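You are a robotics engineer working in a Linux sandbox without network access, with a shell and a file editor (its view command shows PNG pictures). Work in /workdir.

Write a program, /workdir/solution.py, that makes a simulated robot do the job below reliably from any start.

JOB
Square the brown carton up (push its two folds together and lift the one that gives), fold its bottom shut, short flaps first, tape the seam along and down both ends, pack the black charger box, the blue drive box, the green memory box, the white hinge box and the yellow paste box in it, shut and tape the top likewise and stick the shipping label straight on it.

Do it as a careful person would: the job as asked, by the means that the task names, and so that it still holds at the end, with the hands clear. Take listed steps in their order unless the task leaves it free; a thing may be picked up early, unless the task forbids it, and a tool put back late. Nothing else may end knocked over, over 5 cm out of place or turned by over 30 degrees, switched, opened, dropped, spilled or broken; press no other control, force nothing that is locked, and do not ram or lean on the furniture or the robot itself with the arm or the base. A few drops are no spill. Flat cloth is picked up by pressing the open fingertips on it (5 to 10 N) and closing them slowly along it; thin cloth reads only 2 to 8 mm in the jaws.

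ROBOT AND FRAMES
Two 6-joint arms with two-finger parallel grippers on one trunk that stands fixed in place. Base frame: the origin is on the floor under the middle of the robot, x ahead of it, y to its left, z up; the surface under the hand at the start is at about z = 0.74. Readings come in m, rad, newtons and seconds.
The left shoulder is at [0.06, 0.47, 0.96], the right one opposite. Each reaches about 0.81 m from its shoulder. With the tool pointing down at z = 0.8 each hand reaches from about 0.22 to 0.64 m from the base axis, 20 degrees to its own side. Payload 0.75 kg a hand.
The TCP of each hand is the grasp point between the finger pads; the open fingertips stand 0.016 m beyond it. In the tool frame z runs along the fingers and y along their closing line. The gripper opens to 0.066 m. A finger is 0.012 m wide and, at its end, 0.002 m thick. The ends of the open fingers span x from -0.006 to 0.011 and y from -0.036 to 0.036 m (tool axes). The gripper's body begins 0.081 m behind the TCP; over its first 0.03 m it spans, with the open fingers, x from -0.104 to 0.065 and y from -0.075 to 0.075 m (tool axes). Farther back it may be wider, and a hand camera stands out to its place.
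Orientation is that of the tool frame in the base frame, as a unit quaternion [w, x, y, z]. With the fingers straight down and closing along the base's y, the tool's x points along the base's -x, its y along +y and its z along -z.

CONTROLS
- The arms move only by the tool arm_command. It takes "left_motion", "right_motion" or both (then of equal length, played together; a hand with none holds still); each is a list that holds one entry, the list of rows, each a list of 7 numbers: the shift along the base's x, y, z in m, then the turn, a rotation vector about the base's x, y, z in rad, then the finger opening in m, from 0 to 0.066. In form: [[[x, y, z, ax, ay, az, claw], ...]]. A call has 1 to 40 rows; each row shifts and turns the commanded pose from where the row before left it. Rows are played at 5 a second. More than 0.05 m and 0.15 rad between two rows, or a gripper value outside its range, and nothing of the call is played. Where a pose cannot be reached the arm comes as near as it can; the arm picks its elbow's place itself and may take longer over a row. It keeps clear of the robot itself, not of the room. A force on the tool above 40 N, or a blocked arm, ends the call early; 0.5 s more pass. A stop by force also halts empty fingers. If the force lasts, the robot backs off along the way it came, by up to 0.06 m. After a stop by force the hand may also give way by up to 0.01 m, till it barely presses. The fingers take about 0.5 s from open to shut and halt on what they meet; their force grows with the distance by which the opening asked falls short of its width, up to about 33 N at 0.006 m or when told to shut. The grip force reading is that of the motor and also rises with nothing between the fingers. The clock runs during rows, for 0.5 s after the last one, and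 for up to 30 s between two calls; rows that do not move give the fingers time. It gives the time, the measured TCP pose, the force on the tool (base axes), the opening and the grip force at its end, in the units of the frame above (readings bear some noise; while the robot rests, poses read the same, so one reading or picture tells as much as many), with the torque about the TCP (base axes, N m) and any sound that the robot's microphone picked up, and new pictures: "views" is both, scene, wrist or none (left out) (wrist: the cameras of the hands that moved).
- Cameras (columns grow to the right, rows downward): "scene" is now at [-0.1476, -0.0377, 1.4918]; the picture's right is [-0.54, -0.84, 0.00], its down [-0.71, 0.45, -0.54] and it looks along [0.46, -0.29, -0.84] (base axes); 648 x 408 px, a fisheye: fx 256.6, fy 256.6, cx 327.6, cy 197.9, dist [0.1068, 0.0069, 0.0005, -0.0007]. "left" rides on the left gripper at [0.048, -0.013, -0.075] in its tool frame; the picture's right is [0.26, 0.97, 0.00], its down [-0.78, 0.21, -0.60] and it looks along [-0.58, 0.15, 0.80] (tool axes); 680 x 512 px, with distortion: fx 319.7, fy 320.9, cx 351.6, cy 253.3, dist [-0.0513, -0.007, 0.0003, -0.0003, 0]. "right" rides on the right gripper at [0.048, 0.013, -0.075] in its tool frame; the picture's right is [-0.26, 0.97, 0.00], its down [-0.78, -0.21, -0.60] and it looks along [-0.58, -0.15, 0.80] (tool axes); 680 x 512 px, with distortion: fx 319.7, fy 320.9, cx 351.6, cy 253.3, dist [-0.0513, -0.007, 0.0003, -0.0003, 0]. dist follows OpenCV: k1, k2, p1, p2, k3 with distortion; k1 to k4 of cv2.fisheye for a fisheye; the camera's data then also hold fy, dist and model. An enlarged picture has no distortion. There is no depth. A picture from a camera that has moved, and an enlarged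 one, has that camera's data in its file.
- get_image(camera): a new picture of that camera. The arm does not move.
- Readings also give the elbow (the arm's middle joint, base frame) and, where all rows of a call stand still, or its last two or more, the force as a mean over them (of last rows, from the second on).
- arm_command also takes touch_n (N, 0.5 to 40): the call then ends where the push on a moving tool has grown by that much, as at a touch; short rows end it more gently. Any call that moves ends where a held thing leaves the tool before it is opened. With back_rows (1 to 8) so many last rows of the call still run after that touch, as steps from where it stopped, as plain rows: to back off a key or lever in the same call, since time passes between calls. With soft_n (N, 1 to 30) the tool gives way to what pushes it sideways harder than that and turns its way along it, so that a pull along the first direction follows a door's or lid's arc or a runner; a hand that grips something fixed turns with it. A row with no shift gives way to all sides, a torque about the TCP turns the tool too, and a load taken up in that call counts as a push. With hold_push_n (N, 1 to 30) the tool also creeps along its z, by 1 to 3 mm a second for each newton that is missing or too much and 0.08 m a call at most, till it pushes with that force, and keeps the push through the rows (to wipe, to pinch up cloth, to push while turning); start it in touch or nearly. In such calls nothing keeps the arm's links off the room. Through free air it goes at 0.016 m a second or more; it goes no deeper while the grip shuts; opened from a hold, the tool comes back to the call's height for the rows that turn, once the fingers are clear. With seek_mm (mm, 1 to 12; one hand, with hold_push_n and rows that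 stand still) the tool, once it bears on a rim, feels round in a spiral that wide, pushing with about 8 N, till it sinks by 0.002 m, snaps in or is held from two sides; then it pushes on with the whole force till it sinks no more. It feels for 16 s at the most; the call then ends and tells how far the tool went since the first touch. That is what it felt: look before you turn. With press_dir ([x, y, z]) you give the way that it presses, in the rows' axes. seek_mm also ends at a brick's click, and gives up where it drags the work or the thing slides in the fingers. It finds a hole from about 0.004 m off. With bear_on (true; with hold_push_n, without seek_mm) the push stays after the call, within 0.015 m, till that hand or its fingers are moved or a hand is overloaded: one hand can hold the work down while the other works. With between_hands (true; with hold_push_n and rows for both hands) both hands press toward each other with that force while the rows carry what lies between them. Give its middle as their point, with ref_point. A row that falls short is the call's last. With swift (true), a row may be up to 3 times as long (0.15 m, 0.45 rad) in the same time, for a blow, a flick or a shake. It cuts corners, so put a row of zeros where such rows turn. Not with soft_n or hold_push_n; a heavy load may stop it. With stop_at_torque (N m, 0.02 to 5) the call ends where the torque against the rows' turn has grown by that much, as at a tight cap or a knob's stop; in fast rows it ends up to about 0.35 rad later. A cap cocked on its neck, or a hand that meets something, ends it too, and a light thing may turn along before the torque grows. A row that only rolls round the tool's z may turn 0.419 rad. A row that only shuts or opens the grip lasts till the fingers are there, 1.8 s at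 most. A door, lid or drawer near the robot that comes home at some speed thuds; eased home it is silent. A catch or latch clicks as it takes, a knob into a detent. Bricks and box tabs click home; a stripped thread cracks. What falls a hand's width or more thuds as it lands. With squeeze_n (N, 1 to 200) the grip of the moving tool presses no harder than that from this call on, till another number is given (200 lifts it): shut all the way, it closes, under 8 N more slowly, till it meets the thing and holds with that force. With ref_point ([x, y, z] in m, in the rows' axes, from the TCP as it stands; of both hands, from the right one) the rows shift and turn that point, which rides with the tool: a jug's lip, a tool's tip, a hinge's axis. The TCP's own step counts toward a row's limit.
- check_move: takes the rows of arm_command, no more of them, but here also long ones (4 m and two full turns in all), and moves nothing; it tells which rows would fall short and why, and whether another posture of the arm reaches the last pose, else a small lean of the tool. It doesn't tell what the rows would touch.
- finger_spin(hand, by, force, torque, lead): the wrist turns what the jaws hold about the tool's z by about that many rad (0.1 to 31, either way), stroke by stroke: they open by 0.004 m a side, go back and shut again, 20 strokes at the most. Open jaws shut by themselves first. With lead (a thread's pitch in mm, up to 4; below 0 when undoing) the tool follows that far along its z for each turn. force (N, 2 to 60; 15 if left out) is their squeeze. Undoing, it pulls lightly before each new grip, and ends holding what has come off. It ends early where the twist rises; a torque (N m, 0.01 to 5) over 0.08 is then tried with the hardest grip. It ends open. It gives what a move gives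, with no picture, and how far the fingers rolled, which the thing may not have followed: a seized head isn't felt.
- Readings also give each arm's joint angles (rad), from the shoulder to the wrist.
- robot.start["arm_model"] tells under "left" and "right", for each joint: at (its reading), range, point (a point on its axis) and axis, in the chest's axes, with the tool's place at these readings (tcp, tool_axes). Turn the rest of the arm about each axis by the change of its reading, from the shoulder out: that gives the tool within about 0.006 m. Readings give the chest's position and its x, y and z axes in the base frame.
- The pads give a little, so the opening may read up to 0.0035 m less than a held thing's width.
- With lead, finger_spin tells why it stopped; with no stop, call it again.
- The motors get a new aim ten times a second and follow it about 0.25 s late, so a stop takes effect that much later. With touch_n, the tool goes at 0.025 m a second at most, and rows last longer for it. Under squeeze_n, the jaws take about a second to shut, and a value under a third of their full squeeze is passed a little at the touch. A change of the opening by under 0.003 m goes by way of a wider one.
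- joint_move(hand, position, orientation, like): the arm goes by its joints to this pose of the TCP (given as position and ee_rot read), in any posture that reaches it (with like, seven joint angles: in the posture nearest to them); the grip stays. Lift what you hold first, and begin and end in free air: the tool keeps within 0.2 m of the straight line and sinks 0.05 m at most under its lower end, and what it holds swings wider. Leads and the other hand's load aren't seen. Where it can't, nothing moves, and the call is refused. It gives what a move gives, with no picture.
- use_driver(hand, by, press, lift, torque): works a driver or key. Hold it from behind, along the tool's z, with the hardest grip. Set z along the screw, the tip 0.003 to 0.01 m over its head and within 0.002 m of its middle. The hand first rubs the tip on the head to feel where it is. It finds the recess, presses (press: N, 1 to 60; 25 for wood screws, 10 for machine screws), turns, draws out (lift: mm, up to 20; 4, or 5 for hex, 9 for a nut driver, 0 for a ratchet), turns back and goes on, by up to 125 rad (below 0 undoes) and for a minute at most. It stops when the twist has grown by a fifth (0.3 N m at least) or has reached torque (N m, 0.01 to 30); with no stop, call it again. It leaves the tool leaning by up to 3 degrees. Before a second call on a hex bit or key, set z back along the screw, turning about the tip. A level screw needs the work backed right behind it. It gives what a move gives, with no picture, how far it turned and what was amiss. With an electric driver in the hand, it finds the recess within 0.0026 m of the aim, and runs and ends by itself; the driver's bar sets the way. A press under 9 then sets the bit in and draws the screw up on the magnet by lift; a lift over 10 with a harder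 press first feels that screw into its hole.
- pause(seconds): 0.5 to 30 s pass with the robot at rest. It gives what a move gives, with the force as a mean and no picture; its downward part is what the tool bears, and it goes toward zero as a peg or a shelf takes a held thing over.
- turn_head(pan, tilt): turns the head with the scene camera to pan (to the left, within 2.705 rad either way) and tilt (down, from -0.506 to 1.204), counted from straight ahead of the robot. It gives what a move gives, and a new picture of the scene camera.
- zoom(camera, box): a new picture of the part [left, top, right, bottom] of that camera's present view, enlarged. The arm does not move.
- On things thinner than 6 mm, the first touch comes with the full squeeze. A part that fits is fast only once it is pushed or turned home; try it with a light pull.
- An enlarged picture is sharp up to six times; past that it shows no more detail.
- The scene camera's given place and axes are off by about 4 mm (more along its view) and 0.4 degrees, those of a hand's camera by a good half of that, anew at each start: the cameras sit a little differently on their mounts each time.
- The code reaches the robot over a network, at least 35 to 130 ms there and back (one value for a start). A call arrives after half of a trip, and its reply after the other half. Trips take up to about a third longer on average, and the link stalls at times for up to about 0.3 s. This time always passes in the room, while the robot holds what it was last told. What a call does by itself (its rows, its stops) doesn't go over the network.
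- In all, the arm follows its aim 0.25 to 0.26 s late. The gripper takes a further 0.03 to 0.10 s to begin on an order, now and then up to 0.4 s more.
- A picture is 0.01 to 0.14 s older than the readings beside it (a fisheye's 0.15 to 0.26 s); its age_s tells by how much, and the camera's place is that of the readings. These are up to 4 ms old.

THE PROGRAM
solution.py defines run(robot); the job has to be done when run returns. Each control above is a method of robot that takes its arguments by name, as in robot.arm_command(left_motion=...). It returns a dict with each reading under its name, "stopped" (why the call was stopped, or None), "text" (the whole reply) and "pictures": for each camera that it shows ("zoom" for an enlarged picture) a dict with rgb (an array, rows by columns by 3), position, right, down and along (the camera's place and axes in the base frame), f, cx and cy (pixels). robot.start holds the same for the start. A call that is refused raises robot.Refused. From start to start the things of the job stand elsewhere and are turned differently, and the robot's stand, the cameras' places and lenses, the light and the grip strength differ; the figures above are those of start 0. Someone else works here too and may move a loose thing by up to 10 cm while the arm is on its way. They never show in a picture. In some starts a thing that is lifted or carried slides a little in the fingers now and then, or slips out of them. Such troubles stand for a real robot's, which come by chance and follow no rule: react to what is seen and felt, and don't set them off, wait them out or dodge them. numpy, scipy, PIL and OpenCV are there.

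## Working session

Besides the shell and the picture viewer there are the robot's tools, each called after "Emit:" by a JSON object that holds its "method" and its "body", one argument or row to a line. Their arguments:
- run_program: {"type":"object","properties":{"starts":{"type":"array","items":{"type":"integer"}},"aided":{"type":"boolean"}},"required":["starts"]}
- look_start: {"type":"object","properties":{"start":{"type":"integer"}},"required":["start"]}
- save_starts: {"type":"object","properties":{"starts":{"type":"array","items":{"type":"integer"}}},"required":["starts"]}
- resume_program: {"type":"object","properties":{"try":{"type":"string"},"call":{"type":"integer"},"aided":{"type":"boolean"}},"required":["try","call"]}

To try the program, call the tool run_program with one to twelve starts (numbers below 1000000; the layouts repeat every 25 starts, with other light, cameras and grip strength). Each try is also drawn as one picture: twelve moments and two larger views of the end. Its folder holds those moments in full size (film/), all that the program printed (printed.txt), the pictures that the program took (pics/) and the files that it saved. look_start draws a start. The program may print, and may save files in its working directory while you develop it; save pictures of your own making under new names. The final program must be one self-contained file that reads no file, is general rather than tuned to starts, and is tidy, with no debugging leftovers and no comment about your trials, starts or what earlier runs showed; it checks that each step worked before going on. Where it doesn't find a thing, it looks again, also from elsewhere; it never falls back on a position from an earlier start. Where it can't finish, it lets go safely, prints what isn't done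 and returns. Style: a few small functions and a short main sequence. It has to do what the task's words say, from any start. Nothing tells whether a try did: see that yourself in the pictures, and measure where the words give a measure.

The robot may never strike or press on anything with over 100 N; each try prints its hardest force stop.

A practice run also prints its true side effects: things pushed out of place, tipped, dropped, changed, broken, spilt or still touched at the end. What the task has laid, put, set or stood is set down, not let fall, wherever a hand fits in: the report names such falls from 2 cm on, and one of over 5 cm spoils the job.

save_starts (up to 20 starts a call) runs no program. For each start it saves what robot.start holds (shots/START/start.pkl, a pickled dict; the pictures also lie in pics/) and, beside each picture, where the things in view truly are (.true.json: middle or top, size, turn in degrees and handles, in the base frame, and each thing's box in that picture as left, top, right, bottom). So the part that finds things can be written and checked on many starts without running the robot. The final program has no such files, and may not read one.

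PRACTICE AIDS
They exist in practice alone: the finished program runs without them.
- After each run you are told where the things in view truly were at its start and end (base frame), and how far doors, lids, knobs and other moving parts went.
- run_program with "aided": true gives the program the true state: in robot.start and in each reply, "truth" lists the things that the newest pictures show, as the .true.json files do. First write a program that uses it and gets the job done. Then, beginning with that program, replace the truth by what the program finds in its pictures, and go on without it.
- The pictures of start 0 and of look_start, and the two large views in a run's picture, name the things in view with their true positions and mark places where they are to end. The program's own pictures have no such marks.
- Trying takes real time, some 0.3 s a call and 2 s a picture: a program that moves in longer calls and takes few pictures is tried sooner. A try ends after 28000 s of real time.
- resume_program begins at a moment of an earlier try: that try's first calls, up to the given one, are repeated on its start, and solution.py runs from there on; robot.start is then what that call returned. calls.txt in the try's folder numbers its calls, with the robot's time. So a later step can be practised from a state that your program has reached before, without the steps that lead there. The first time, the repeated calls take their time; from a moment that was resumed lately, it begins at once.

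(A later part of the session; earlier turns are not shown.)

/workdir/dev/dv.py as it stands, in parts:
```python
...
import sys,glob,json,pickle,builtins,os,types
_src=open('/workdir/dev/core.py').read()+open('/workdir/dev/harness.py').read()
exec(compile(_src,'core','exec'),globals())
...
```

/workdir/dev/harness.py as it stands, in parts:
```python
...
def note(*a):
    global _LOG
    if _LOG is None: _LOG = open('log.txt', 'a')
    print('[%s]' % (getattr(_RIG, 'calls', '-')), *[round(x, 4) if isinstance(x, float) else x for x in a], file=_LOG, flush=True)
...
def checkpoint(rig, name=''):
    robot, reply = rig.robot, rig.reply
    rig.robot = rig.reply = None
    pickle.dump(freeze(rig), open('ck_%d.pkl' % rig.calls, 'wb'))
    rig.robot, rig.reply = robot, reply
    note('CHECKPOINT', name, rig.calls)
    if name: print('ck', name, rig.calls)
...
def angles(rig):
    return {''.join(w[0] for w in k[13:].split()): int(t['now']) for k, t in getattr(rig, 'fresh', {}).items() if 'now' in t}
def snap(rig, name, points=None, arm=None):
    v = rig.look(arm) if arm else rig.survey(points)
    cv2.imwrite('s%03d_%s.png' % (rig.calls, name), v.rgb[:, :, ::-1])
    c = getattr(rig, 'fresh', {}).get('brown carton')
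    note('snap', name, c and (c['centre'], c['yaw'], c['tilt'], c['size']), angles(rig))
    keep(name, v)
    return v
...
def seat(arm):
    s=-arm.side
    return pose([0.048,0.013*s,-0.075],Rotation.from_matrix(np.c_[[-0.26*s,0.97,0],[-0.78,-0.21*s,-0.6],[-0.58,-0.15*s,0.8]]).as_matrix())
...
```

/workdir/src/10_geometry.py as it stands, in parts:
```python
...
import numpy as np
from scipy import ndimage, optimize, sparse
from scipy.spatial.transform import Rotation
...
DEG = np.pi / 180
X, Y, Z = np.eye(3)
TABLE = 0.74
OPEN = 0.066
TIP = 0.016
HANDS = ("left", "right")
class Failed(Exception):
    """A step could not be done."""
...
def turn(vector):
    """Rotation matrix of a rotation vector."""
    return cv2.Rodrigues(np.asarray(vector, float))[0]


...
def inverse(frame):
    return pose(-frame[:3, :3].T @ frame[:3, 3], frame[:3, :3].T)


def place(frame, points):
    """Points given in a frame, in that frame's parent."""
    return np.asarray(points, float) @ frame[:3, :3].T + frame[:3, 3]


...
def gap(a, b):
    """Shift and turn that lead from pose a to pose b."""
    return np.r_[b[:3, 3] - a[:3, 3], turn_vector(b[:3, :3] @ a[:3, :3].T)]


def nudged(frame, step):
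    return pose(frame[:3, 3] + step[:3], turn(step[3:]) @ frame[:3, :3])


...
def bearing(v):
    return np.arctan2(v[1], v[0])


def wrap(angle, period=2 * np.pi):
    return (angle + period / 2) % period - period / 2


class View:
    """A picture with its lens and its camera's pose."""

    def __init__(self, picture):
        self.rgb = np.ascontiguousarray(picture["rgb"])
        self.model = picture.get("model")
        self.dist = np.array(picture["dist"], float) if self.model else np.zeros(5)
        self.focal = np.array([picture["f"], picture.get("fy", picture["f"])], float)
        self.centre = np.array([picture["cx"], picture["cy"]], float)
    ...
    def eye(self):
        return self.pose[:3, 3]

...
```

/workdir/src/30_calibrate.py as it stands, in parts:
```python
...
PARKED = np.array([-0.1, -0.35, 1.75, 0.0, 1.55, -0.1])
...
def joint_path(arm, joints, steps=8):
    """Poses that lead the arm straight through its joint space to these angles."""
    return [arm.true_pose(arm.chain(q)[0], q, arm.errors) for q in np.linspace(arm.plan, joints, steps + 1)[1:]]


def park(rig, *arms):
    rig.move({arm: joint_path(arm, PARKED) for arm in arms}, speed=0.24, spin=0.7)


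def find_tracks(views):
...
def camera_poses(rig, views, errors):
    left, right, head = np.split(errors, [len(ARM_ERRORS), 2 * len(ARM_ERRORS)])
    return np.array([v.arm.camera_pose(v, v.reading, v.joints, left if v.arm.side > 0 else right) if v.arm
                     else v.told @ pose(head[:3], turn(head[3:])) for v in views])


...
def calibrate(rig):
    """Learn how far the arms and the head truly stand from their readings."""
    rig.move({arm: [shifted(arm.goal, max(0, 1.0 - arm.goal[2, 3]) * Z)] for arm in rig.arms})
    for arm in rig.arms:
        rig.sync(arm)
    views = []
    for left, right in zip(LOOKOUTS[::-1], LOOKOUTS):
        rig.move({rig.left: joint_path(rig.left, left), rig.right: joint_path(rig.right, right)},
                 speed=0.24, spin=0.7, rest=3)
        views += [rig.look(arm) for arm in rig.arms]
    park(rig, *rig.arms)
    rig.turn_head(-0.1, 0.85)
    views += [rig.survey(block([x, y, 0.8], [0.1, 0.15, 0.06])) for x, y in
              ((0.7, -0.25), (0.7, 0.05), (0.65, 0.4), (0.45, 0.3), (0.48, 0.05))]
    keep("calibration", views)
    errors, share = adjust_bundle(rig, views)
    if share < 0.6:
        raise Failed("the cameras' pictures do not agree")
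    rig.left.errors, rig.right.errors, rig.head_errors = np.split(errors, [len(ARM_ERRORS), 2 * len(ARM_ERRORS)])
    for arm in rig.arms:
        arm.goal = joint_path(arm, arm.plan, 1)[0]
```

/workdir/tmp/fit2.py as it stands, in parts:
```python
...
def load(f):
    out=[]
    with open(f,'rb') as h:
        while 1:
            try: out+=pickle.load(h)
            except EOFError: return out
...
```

```bash
cd /workdir; cat > src/20_robot.py <<'E'


# ---------------------------------------------------------------- arms and cameras

JOINTS = [0, 1, 3, 4, 5, 6]
UPPER_ARM, FOREARM, HAND = np.array([0.0595, 0, 0.3]), 0.3, 0.2
LINK_MASSES = (0.8, 0.6, 0.9)
# Spread of an arm's errors: joint offsets, sag of shoulder and elbow, then the camera's seat.
ARM_ERRORS = np.r_[np.array([1.5, 1.5, 1.5, 3, 3, 3, 0.2, 0.2, 1.0]) * DEG, [0.0025] * 3, [0.25 * DEG] * 3]
HEAD_ERRORS = np.r_[0.003, 0.003, 0.005, [0.35 * DEG] * 3]
# How far a joint gives per N m, and how far friction holds it back, idle and per N m.
GIVE = np.array([14.5, 3.0, 2.7, 11.0, 8.0, 25.0]) / 1000
DRAG = np.array([[4.2, 2.0, 5.8, 1.8, 1.2, 4.5], [0.0, 1.5, 0.6, 0.0, 0.0, 0.0]]) / 1000
# Points on the gripper's rail, its two cameras, its motor and one finger, in the tool frame.
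GRIPPER = np.vstack([lattice([-0.03, -0.075, -0.11], [0.03, 0.075, -0.081], (3, 7, 2)),
                     lattice([0.03, -0.03, -0.10], [0.065, 0.03, -0.062], (2, 3, 2)),
                     lattice([-0.104, -0.025, -0.135], [-0.05, 0.025, -0.081], (3, 2, 2)),
                     lattice([-0.03, -0.035, -0.19], [0.03, 0.035, -0.135], (2, 2, 3))])
FINGER = np.vstack([lattice([-w, 0, z], [w, t, z], (2, 2, 1)) for w, t, z in
                    ((0.006, 0.002, TIP), (0.011, 0.006, 0), (0.018, 0.011, -0.02), (0.025, 0.018, -0.05))])

Aim = collections.namedtuple("Aim", "pose opening push", defaults=(None, None, None))


class Arm:
    """One arm's kinematics, its calibration and what it was last told."""

    def __init__(self, name, start):
        model = start["arm_model"][name]
        self.name = name
        self.side = 1 if name == "left" else -1
        self.limits = np.array(model["range"])[JOINTS].T
        self.shoulder = np.array(model["point"][1]) + start["chest position"]
        self.errors = np.zeros(len(ARM_ERRORS))
        self.read(start)
        self.opening, self.push, self.load, self.carried = OPEN, np.zeros(3), (0.0, np.zeros(3)), np.zeros((0, 3))
        self.command, self.goal, self.plan, self.trend = self.reading, self.pose, self.joints, np.zeros(6)

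    def read(self, reply):
        w, x, y, z = reply[self.name + "_ee_rot"]
        self.reading = pose(reply[self.name + "_position"], Rotation.from_quat([x, y, z, w]).as_matrix())
        self.joints = self.solve(self.reading, np.array(reply[self.name + "_joint angles"])[JOINTS])[0]
        self.width = reply[self.name + "_width"]
        self.force = np.array(reply[self.name + "_force"])

    def chain(self, joints):
        """Tool pose, and each joint's point and axis, at these angles."""
        roll = -self.side * Z
        rotation, point, points, axes = np.eye(3), self.shoulder, [], []
        for axis, angle, link in zip((roll, Y, Y, roll, Y, roll), joints, (0 * Z, UPPER_ARM, FOREARM * Z, 0 * Z, 0 * Z, HAND * Z)):
            points.append(point)
            axes.append(rotation @ axis)
            rotation = rotation @ turn(axis * angle)
            point = point + rotation @ link
        return pose(point, rotation), np.array(points), np.array(axes)

    def solve(self, target, near):
        """The joint angles for a tool pose that are nearest to the given ones, and how much reach is to spare."""
        wrist = place(target, -HAND * Z) - self.shoulder
        upper, offset = np.linalg.norm(UPPER_ARM), np.arctan2(UPPER_ARM[0], UPPER_ARM[2])
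        spare = upper + FOREARM - np.linalg.norm(wrist)
        bend = np.arccos(np.clip((wrist @ wrist - upper ** 2 - FOREARM ** 2) / (2 * upper * FOREARM), -1, 1))
        lean = np.arctan2(np.hypot(*wrist[:2]), wrist[2]) - np.arctan2(FOREARM * np.sin(bend), upper + FOREARM * np.cos(bend))
        rest = (turn(Z * bearing(wrist)) @ turn(Y * (lean + bend))).T @ target[:3, :3]
        joints = np.array([-self.side * bearing(wrist), lean - offset, bend + offset, -self.side * bearing(rest[:, 2]),
                           np.arccos(np.clip(rest[2, 2], -1, 1)), -self.side * np.arctan2(rest[2, 1], -rest[2, 0])])
        steps = wrap(np.array([joints, flipped(joints)]) - near)
        return near + steps[np.argmin(np.linalg.norm(steps, axis=1))], spare

    def weight(self, joints):
        """The torque of the arm's own weight on each joint."""
        tool, points, axes = self.chain(joints)
        centres = [points[1:3].mean(0), points[2:4].mean(0), place(tool, -0.11 * Z)]
        return sum(-9.81 * mass * (axes[:, 0] * (centre - points)[:, 1] - axes[:, 1] * (centre - points)[:, 0])
                   * (np.arange(6) <= last) for mass, centre, last in zip(LINK_MASSES, centres, (1, 2, 5)))

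    def twist(self, joints, errors):
        """How far each joint truly stands from its reading."""
        weight = self.weight(joints)
        return errors[:6] + [0, errors[6] * (weight[1] - 6) + errors[8] * joints[1], errors[7] * (weight[2] - 3), 0, 0, 0]

    def true_pose(self, joints, errors=None):
        return self.chain(joints + self.twist(joints, self.errors if errors is None else errors))[0]

    @property
    def pose(self):
        return self.true_pose(self.joints)

    def camera_pose(self, view, errors):
        return self.true_pose(view.joints, errors) @ view.seat @ pose(errors[9:12], turn(errors[12:]))

    def posture(self, target, near):
        """The joint readings with which the tool truly is at the target, and how much reach is to spare."""
        actual, spare = self.solve(target, near + self.errors[:6])
        return actual - self.twist(actual - self.errors[:6], self.errors), spare

    def route(self, poses):
        """The posture in which to begin a run through these poses, and the run's least margin in rad."""
        first, runs = wrap(self.posture(poses[0], self.plan)[0]), []
        for begin in (first, wrap(flipped(first))):
            joints, margin = begin, 0.3
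            for target in poses:
                before, (joints, spare) = joints, self.posture(target, joints)
                margin = min(margin, 15 * spare - 0.1, 0.9 - np.abs(joints - before).max(),
                             (joints - self.limits[0]).min(), (self.limits[1] - joints).min())
            runs.append((margin - 0.01 * np.abs(begin - self.plan).max(), begin))
        return max(runs, key=lambda run: run[0])[::-1]

    def hand_points(self, opening):
        finger = FINGER + opening / 2 * Y
        return np.vstack([GRIPPER, finger, finger * [1, -1, 1], self.carried])

    def outline(self, joints):
        """Points on the hand and along the links, and the radius about each."""
        tool, points, _ = self.chain(joints + self.errors[:6])
        links = np.vstack([np.linspace(points[1], points[2], 6)[2:], np.linspace(points[2], points[3], 7)[1:]])
        hand = place(tool, self.hand_points(self.opening))
        return np.vstack([links, hand]), np.r_[np.full(len(links), 0.04), np.zeros(len(hand))]

    def row(self, aim):
        """The next row toward an aim, allowing for calibration, sag, friction and the wanted push."""
        joints, _ = self.posture(aim.pose, self.plan)
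        self.trend = np.clip(self.trend + (joints - self.plan) / 0.002, -1, 1)
        tool, points, axes = self.chain(joints)
        torque = self.weight(joints)
        for force, point in ((-self.load[0] * Z, self.load[1]), (-aim.push, TIP * Z)):
            torque += (axes * np.cross(place(tool, point) - points, force)).sum(1)
        lead = self.trend * (DRAG[0] + DRAG[1] * np.abs(torque)) - GIVE * torque
        step = gap(self.command, self.chain(joints + lead)[0])
        step /= max(1, np.linalg.norm(step[:3]) / 0.049, np.linalg.norm(step[3:]) / 0.148)
        self.command, self.plan = nudged(self.command, step), joints
        self.goal, self.opening, self.push = aim
        return np.r_[step, np.clip(aim.opening, 0, OPEN)].tolist()


def flipped(joints):
    """The other posture of the wrist that gives the same tool pose."""
    return joints * [1, 1, 1, 1, -1, 1] + [0, 0, 0, np.pi, 0, np.pi]


class Rig:
    """The robot, moved and read in true coordinates, and the solids that it knows of."""

    def __init__(self, robot):
        self.robot = robot
        self.left, self.right = (Arm(name, robot.start) for name in HANDS)
        self.arms = (self.left, self.right)
        self.head_errors = np.zeros(6)
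        self.reply = robot.start
        self.world = {"table": Solid(pose([0.6, 0, TABLE - 0.05]), [0.5, 1.5, 0.05]),
                      "trunk": Solid(pose([-0.1, 0, 0.6]), [0.275, 0.65, 0.24]),
                      "mast": Solid(pose([-0.25, 0, 1.2]), [0.12, 0.12, 0.5])}

    def call(self, control, **arguments):
        self.reply = getattr(self.robot, control)(**arguments)
        if "left_position" in self.reply:
            for arm in self.arms:
                arm.read(self.reply)
        return self.reply

    def move(self, paths, speed=0.2, spin=0.6, rest=1, **options):
        """Play {arm: [pose or Aim, ...]} together; tell why it fell short, if it did."""
        tracks = {arm: [Aim(arm.goal, arm.opening, arm.push)] for arm in paths}
        for stage in zip(*paths.values()):
            ends = [end if isinstance(end, Aim) else Aim(end) for end in stage]
            begins = [track[-1] for track in tracks.values()]
            ends = [Aim(*(old if new is None else new for old, new in zip(*pair))) for pair in zip(begins, ends)]
            gaps = [gap(begin.pose, end.pose) for begin, end in zip(begins, ends)]
            seconds = max(max(np.linalg.norm(g[:3]) / speed, np.linalg.norm(g[3:]) / spin,
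                              np.linalg.norm(end.push - begin.push) / 15) for g, begin, end in zip(gaps, begins, ends))
            count = max(1, int(np.ceil(5 * seconds - 0.05)))
            for track, begin, end, g in zip(tracks.values(), begins, ends, gaps):
                track += [Aim(nudged(begin.pose, g * s), *(a + (b - a) * s for a, b in zip(begin[1:], end[1:])))
                          for s in np.arange(1, count + 1) / count]
        tracks = {arm: track[1:] + track[-1:] * rest for arm, track in tracks.items()}
        total = len(next(iter(tracks.values())))
        for part in np.array_split(np.arange(total), -(-total // 40)):
            motions = {arm.name + "_motion": [[arm.row(track[k]) for k in part]] for arm, track in tracks.items()}
            reply = self.call("arm_command", **motions, **options)
            if reply["stopped"] or "out of reach" in reply["text"]:
                for arm in paths:
                    self.sync(arm)
                return reply["stopped"] or "out of reach"
        return None

    def sync(self, arm):
        """Tell the arm to stay where it is, so that the robot's commanded pose is the one kept here."""
        arm.command, arm.plan, arm.trend = arm.reading, arm.joints, np.zeros(6)
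        arm.row(Aim(arm.pose, arm.opening, np.zeros(3)))
        x, y, z, w = Rotation.from_matrix(arm.command[:3, :3]).as_quat()
        self.call("joint_move", hand=arm.name, position=arm.command[:3, 3].tolist(), orientation=[w, x, y, z],
                  like=np.insert(arm.joints, 2, 0).tolist())

    def grip(self, arm, opening, **options):
        return self.move({arm: [Aim(opening=opening)]}, rest=2, **options)

    def room(self, points, ignore=()):
        """How far each point is from the nearest solid."""
        return np.min([solid.distance(points) for name, solid in self.world.items() if name not in ignore], axis=0)

    def clearance(self, arm, postures):
        """How far the arm keeps from all solids and from the other arm in each of these postures."""
        other = self.right if arm is self.left else self.left
        outlines = [arm.outline(joints) for joints in postures]
        points, radii = np.array([outline[0] for outline in outlines]), outlines[0][1]
        apart = spatial.cKDTree(other.outline(other.plan)[0]).query(points)[0] - 0.04
        return (np.minimum(self.room(points), apart) - radii).min(1)

    def find_way(self, arm, goal):
        """Postures that lead to the goal clear of everything, by way of one or two others if need be."""
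        chance, best = np.random.default_rng(0), (-np.inf, None)
        wanted = min(0.025, *self.clearance(arm, [arm.plan, goal]) - 0.003)
        for trial in range(300):
            shares = np.sort(chance.random(0 if trial == 0 else 1 + trial % 2))
            spread = min(1, 0.15 + trial / 100) * np.array([0.5, 0.4, 0.4, 0.6, 0.5, 0.5])
            stops = [np.clip(arm.plan + (goal - arm.plan) * share + spread * (chance.normal(size=6) - Y[[0, 1, 0, 0, 0, 0]]),
                             arm.limits[0] + 0.1, arm.limits[1] - 0.1) for share in shares]
            if stops and self.clearance(arm, stops).min() < 0.03:
                continue
            way = np.vstack([np.linspace(a, b, 2 + int(np.abs(b - a).max() / 0.08))[1:]
                             for a, b in zip([arm.plan] + stops, stops + [goal])])
            best = max(best, (self.clearance(arm, way).min(), way), key=lambda entry: entry[0])
            if best[0] >= wanted:
                break
        note("way", arm.name, trial, best[0], wanted, goal)
        if best[0] < wanted - 0.015:
            raise Failed(f"the {arm.name} arm finds no clear way")
        return best[1]

    def travel(self, arm, goal, opening=None):
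        """Bring the arm through free air to a posture."""
        way = [Aim(arm.true_pose(joints), opening) for joints in self.find_way(arm, goal)]
        trouble = self.move({arm: thinned(way, arm.goal)}, speed=0.24, spin=0.72)
        if trouble:
            raise Failed(f"the {arm.name} arm was held up on its way: {trouble}")

    def approach(self, arm, poses, opening=None):
        """Go to the first of these poses in a posture from which all of them can be reached."""
        joints, margin = arm.route(poses)
        note("route", arm.name, margin)
        if margin < 0:
            raise Failed(f"the {arm.name} arm cannot reach its work")
        self.travel(arm, joints, opening)

    def look(self, arm):
        """A picture of a hand's camera, at its true pose."""
        view = View(self.call("get_image", camera=arm.name)["pictures"][arm.name])
        view.arm, view.joints, view.seat = arm, arm.joints, inverse(arm.reading) @ view.told
        view.pose = arm.camera_pose(view, arm.errors)
        return view

    def turn_head(self, pan, tilt):
        self.overview = View(self.call("turn_head", pan=pan, tilt=tilt)["pictures"]["scene"])
        return self.overview

    def survey(self, points):
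        """An enlarged picture of the head's camera that holds these points, at its true pose."""
        pixels = self.overview.pixels(points).reshape(-1, 2)
        middle, half = (pixels.max(0) + pixels.min(0)) / 2, np.ptp(pixels, axis=0).max() / 2
        size = np.array(self.overview.rgb.shape[1::-1])
        box = np.r_[np.maximum(middle - half, 0), np.minimum(middle + half, size)]
        view = View(self.call("zoom", camera="scene", box=[int(v) for v in box])["pictures"]["zoom"])
        view.arm = None
        view.pose = view.told @ pose(self.head_errors[:3], turn(self.head_errors[3:]))
        return view


def thinned(aims, begin):
    """Those of a path's aims that lie about a row apart."""
    kept = []
    for aim, following in zip(aims, aims[1:]):
        step = gap(kept[-1].pose if kept else begin, following.pose)
        if np.linalg.norm(step[:3]) > 0.048 or np.linalg.norm(step[3:]) > 0.144:
            kept.append(aim)
    return kept + aims[-1:]
E
python3 - <<'E'
s=open('/workdir/src/10_geometry.py').read()
s=s.replace('import ndimage, optimize, sparse','import ndimage, optimize, sparse, spatial')
s=s.replace('''class View:''','''def lattice(low, high, counts):
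    """Points that fill a box evenly."""
    return np.array(list(itertools.product(*map(np.linspace, low, high, counts))))


def block(centre, half):
    """Corners of a box."""
    return lattice(np.subtract(centre, half), np.add(centre, half), (2, 2, 2))


class Solid:
    """A box with its frame at its middle."""

    def __init__(self, frame, half):
        self.frame, self.half = frame, np.array(half, float)

    @property
    def middle(self):
        return self.frame[:3, 3]

    @property
    def corners(self):
        return place(self.frame, block(0, self.half))

    def distance(self, points):
        beyond = np.abs(place(inverse(self.frame), points)) - self.half
        return np.linalg.norm(np.maximum(beyond, 0), axis=-1) + np.minimum(beyond.max(-1), 0)


class View:''')
open('/workdir/src/10_geometry.py','w').write(s)
s=open('/workdir/src/30_calibrate.py').read()
s=s.replace("arm.true_pose(arm.chain(q)[0], q, arm.errors)","arm.true_pose(q)")
s=s.replace("v.arm.camera_pose(v, v.reading, v.joints, left","v.arm.camera_pose(v, left")
s=s.replace("joint_path(arm, arm.plan, 1)[0]","arm.true_pose(arm.plan)")
s=s.replace('''def park(rig, *arms):
    rig.move({arm: joint_path(arm, PARKED) for arm in arms}, speed=0.24, spin=0.7)
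''','''def park(rig, *arms):
    for arm in arms:
        rig.travel(arm, PARKED)
''')
s=s.replace("    park(rig, *rig.arms)\n","    rig.move({arm: joint_path(arm, PARKED) for arm in rig.arms}, speed=0.24, spin=0.7)\n")
open('/workdir/src/30_calibrate.py','w').write(s)
s=open('/workdir/dev/harness.py').read()
import re
for f in ('swing','travel','travel2','reach','settle','wzoom'):
    s=re.sub(r'def %s\(.*?(?=\ndef |\nHALF|\Z)'%f,'',s,flags=re.S)
s+='''
def trueworld(rig):
    for k,t in rig.truth.items():
        if k.endswith(' box') or k=='label feeder': rig.world[k]=Solid(pose(t['centre'],turn(Z*t['yaw']*DEG)),np.array(t['size'])/2)
        if k=='red tape gun':
            G=pose(np.r_[t['centre'][:2],TABLE],turn(Z*t['yaw']*DEG)); rig.G=G
            rig.world['roll']=Solid(G@pose([0.05,0,0.03]),[0.1,0.065,0.03]); rig.world['handle']=Solid(G@pose([-0.087,-0.016,0.023]),[0.065,0.012,0.023])
'''
open('/workdir/dev/harness.py','w').write(s)
E
cat > dev/e.py <<'E'
def run(robot):
    rig=Rig(robot); calibrate(rig); snap(rig,'all',block([0.5,-0.25,0.78],[0.22,0.45,0.04])); checkpoint(rig,'cal')
E
python3 dev/build.py dev/e.py; python3 - <<'E'
import sys; sys.path.insert(0,'/workdir/dev')
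from dv import *
class R: start=pickle.load(open('/workdir/shots/19/start.pkl','rb'))
rig=Rig(R)
for A in rig.arms:
    print(A.joints, R.start[A.name+'_joint angles'], gap(A.pose,A.reading), A.weight(A.joints))
    t=time.time(); q,m=A.route([A.pose]*10); print(q,m,time.time()-t)
t=time.time(); print(len(rig.find_way(rig.left,PARKED)),time.time()-t)
E
```

```text
[0.727 0.22  1.482 0.002 1.459 0.725] [0.728, 0.22, 0.0, 1.484, 0.002, 1.457, 0.726] [ 0. -0.  0.  0.  0.  0.] [ 0.     5.789  3.485 -0.001 -0.016  0.   ]
[0.727 0.22  1.482 0.002 1.459 0.725] 0.3 0.01632213592529297
[0.894 0.226 1.367 0.002 1.571 0.888] [0.894, 0.225, 0.0, 1.368, 0.002, 1.571, 0.888] [ 0.  0.  0.  0. -0. -0.] [ 0.     5.844  3.513 -0.002 -0.018  0.   ]
[0.894 0.226 1.367 0.002 1.571 0.888] 0.3 0.017108917236328125
way left 0 0.1733 0.025 [-0.1  -0.35  1.75  0.    1.55 -0.1 ]
11 0.012057781219482422
```

```bash
cd /workdir; ls; ls src dev; wc -l src/*.py dev/*.py
```

```text
dev
pics
runs
shots
solution.py
src
start0
tmp
dev:
__pycache__
build.py
calib_start.py
core.py
dv.py
e.py
exp1.py
fiterr.py
harness.py
kin.py
last.sh
lib0.py
mont.py
pickposes.py
sfm.py

src:
10_geometry.py
20_robot.py
30_calibrate.py
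  171 src/10_geometry.py
  275 src/20_robot.py
  124 src/30_calibrate.py
    9 dev/build.py
   23 dev/calib_start.py
  570 dev/core.py
   31 dev/dv.py
    2 dev/e.py
   47 dev/exp1.py
   44 dev/fiterr.py
  123 dev/harness.py
   30 dev/kin.py
   46 dev/lib0.py
   13 dev/mont.py
   39 dev/pickposes.py
   83 dev/sfm.py
 1630 total
```

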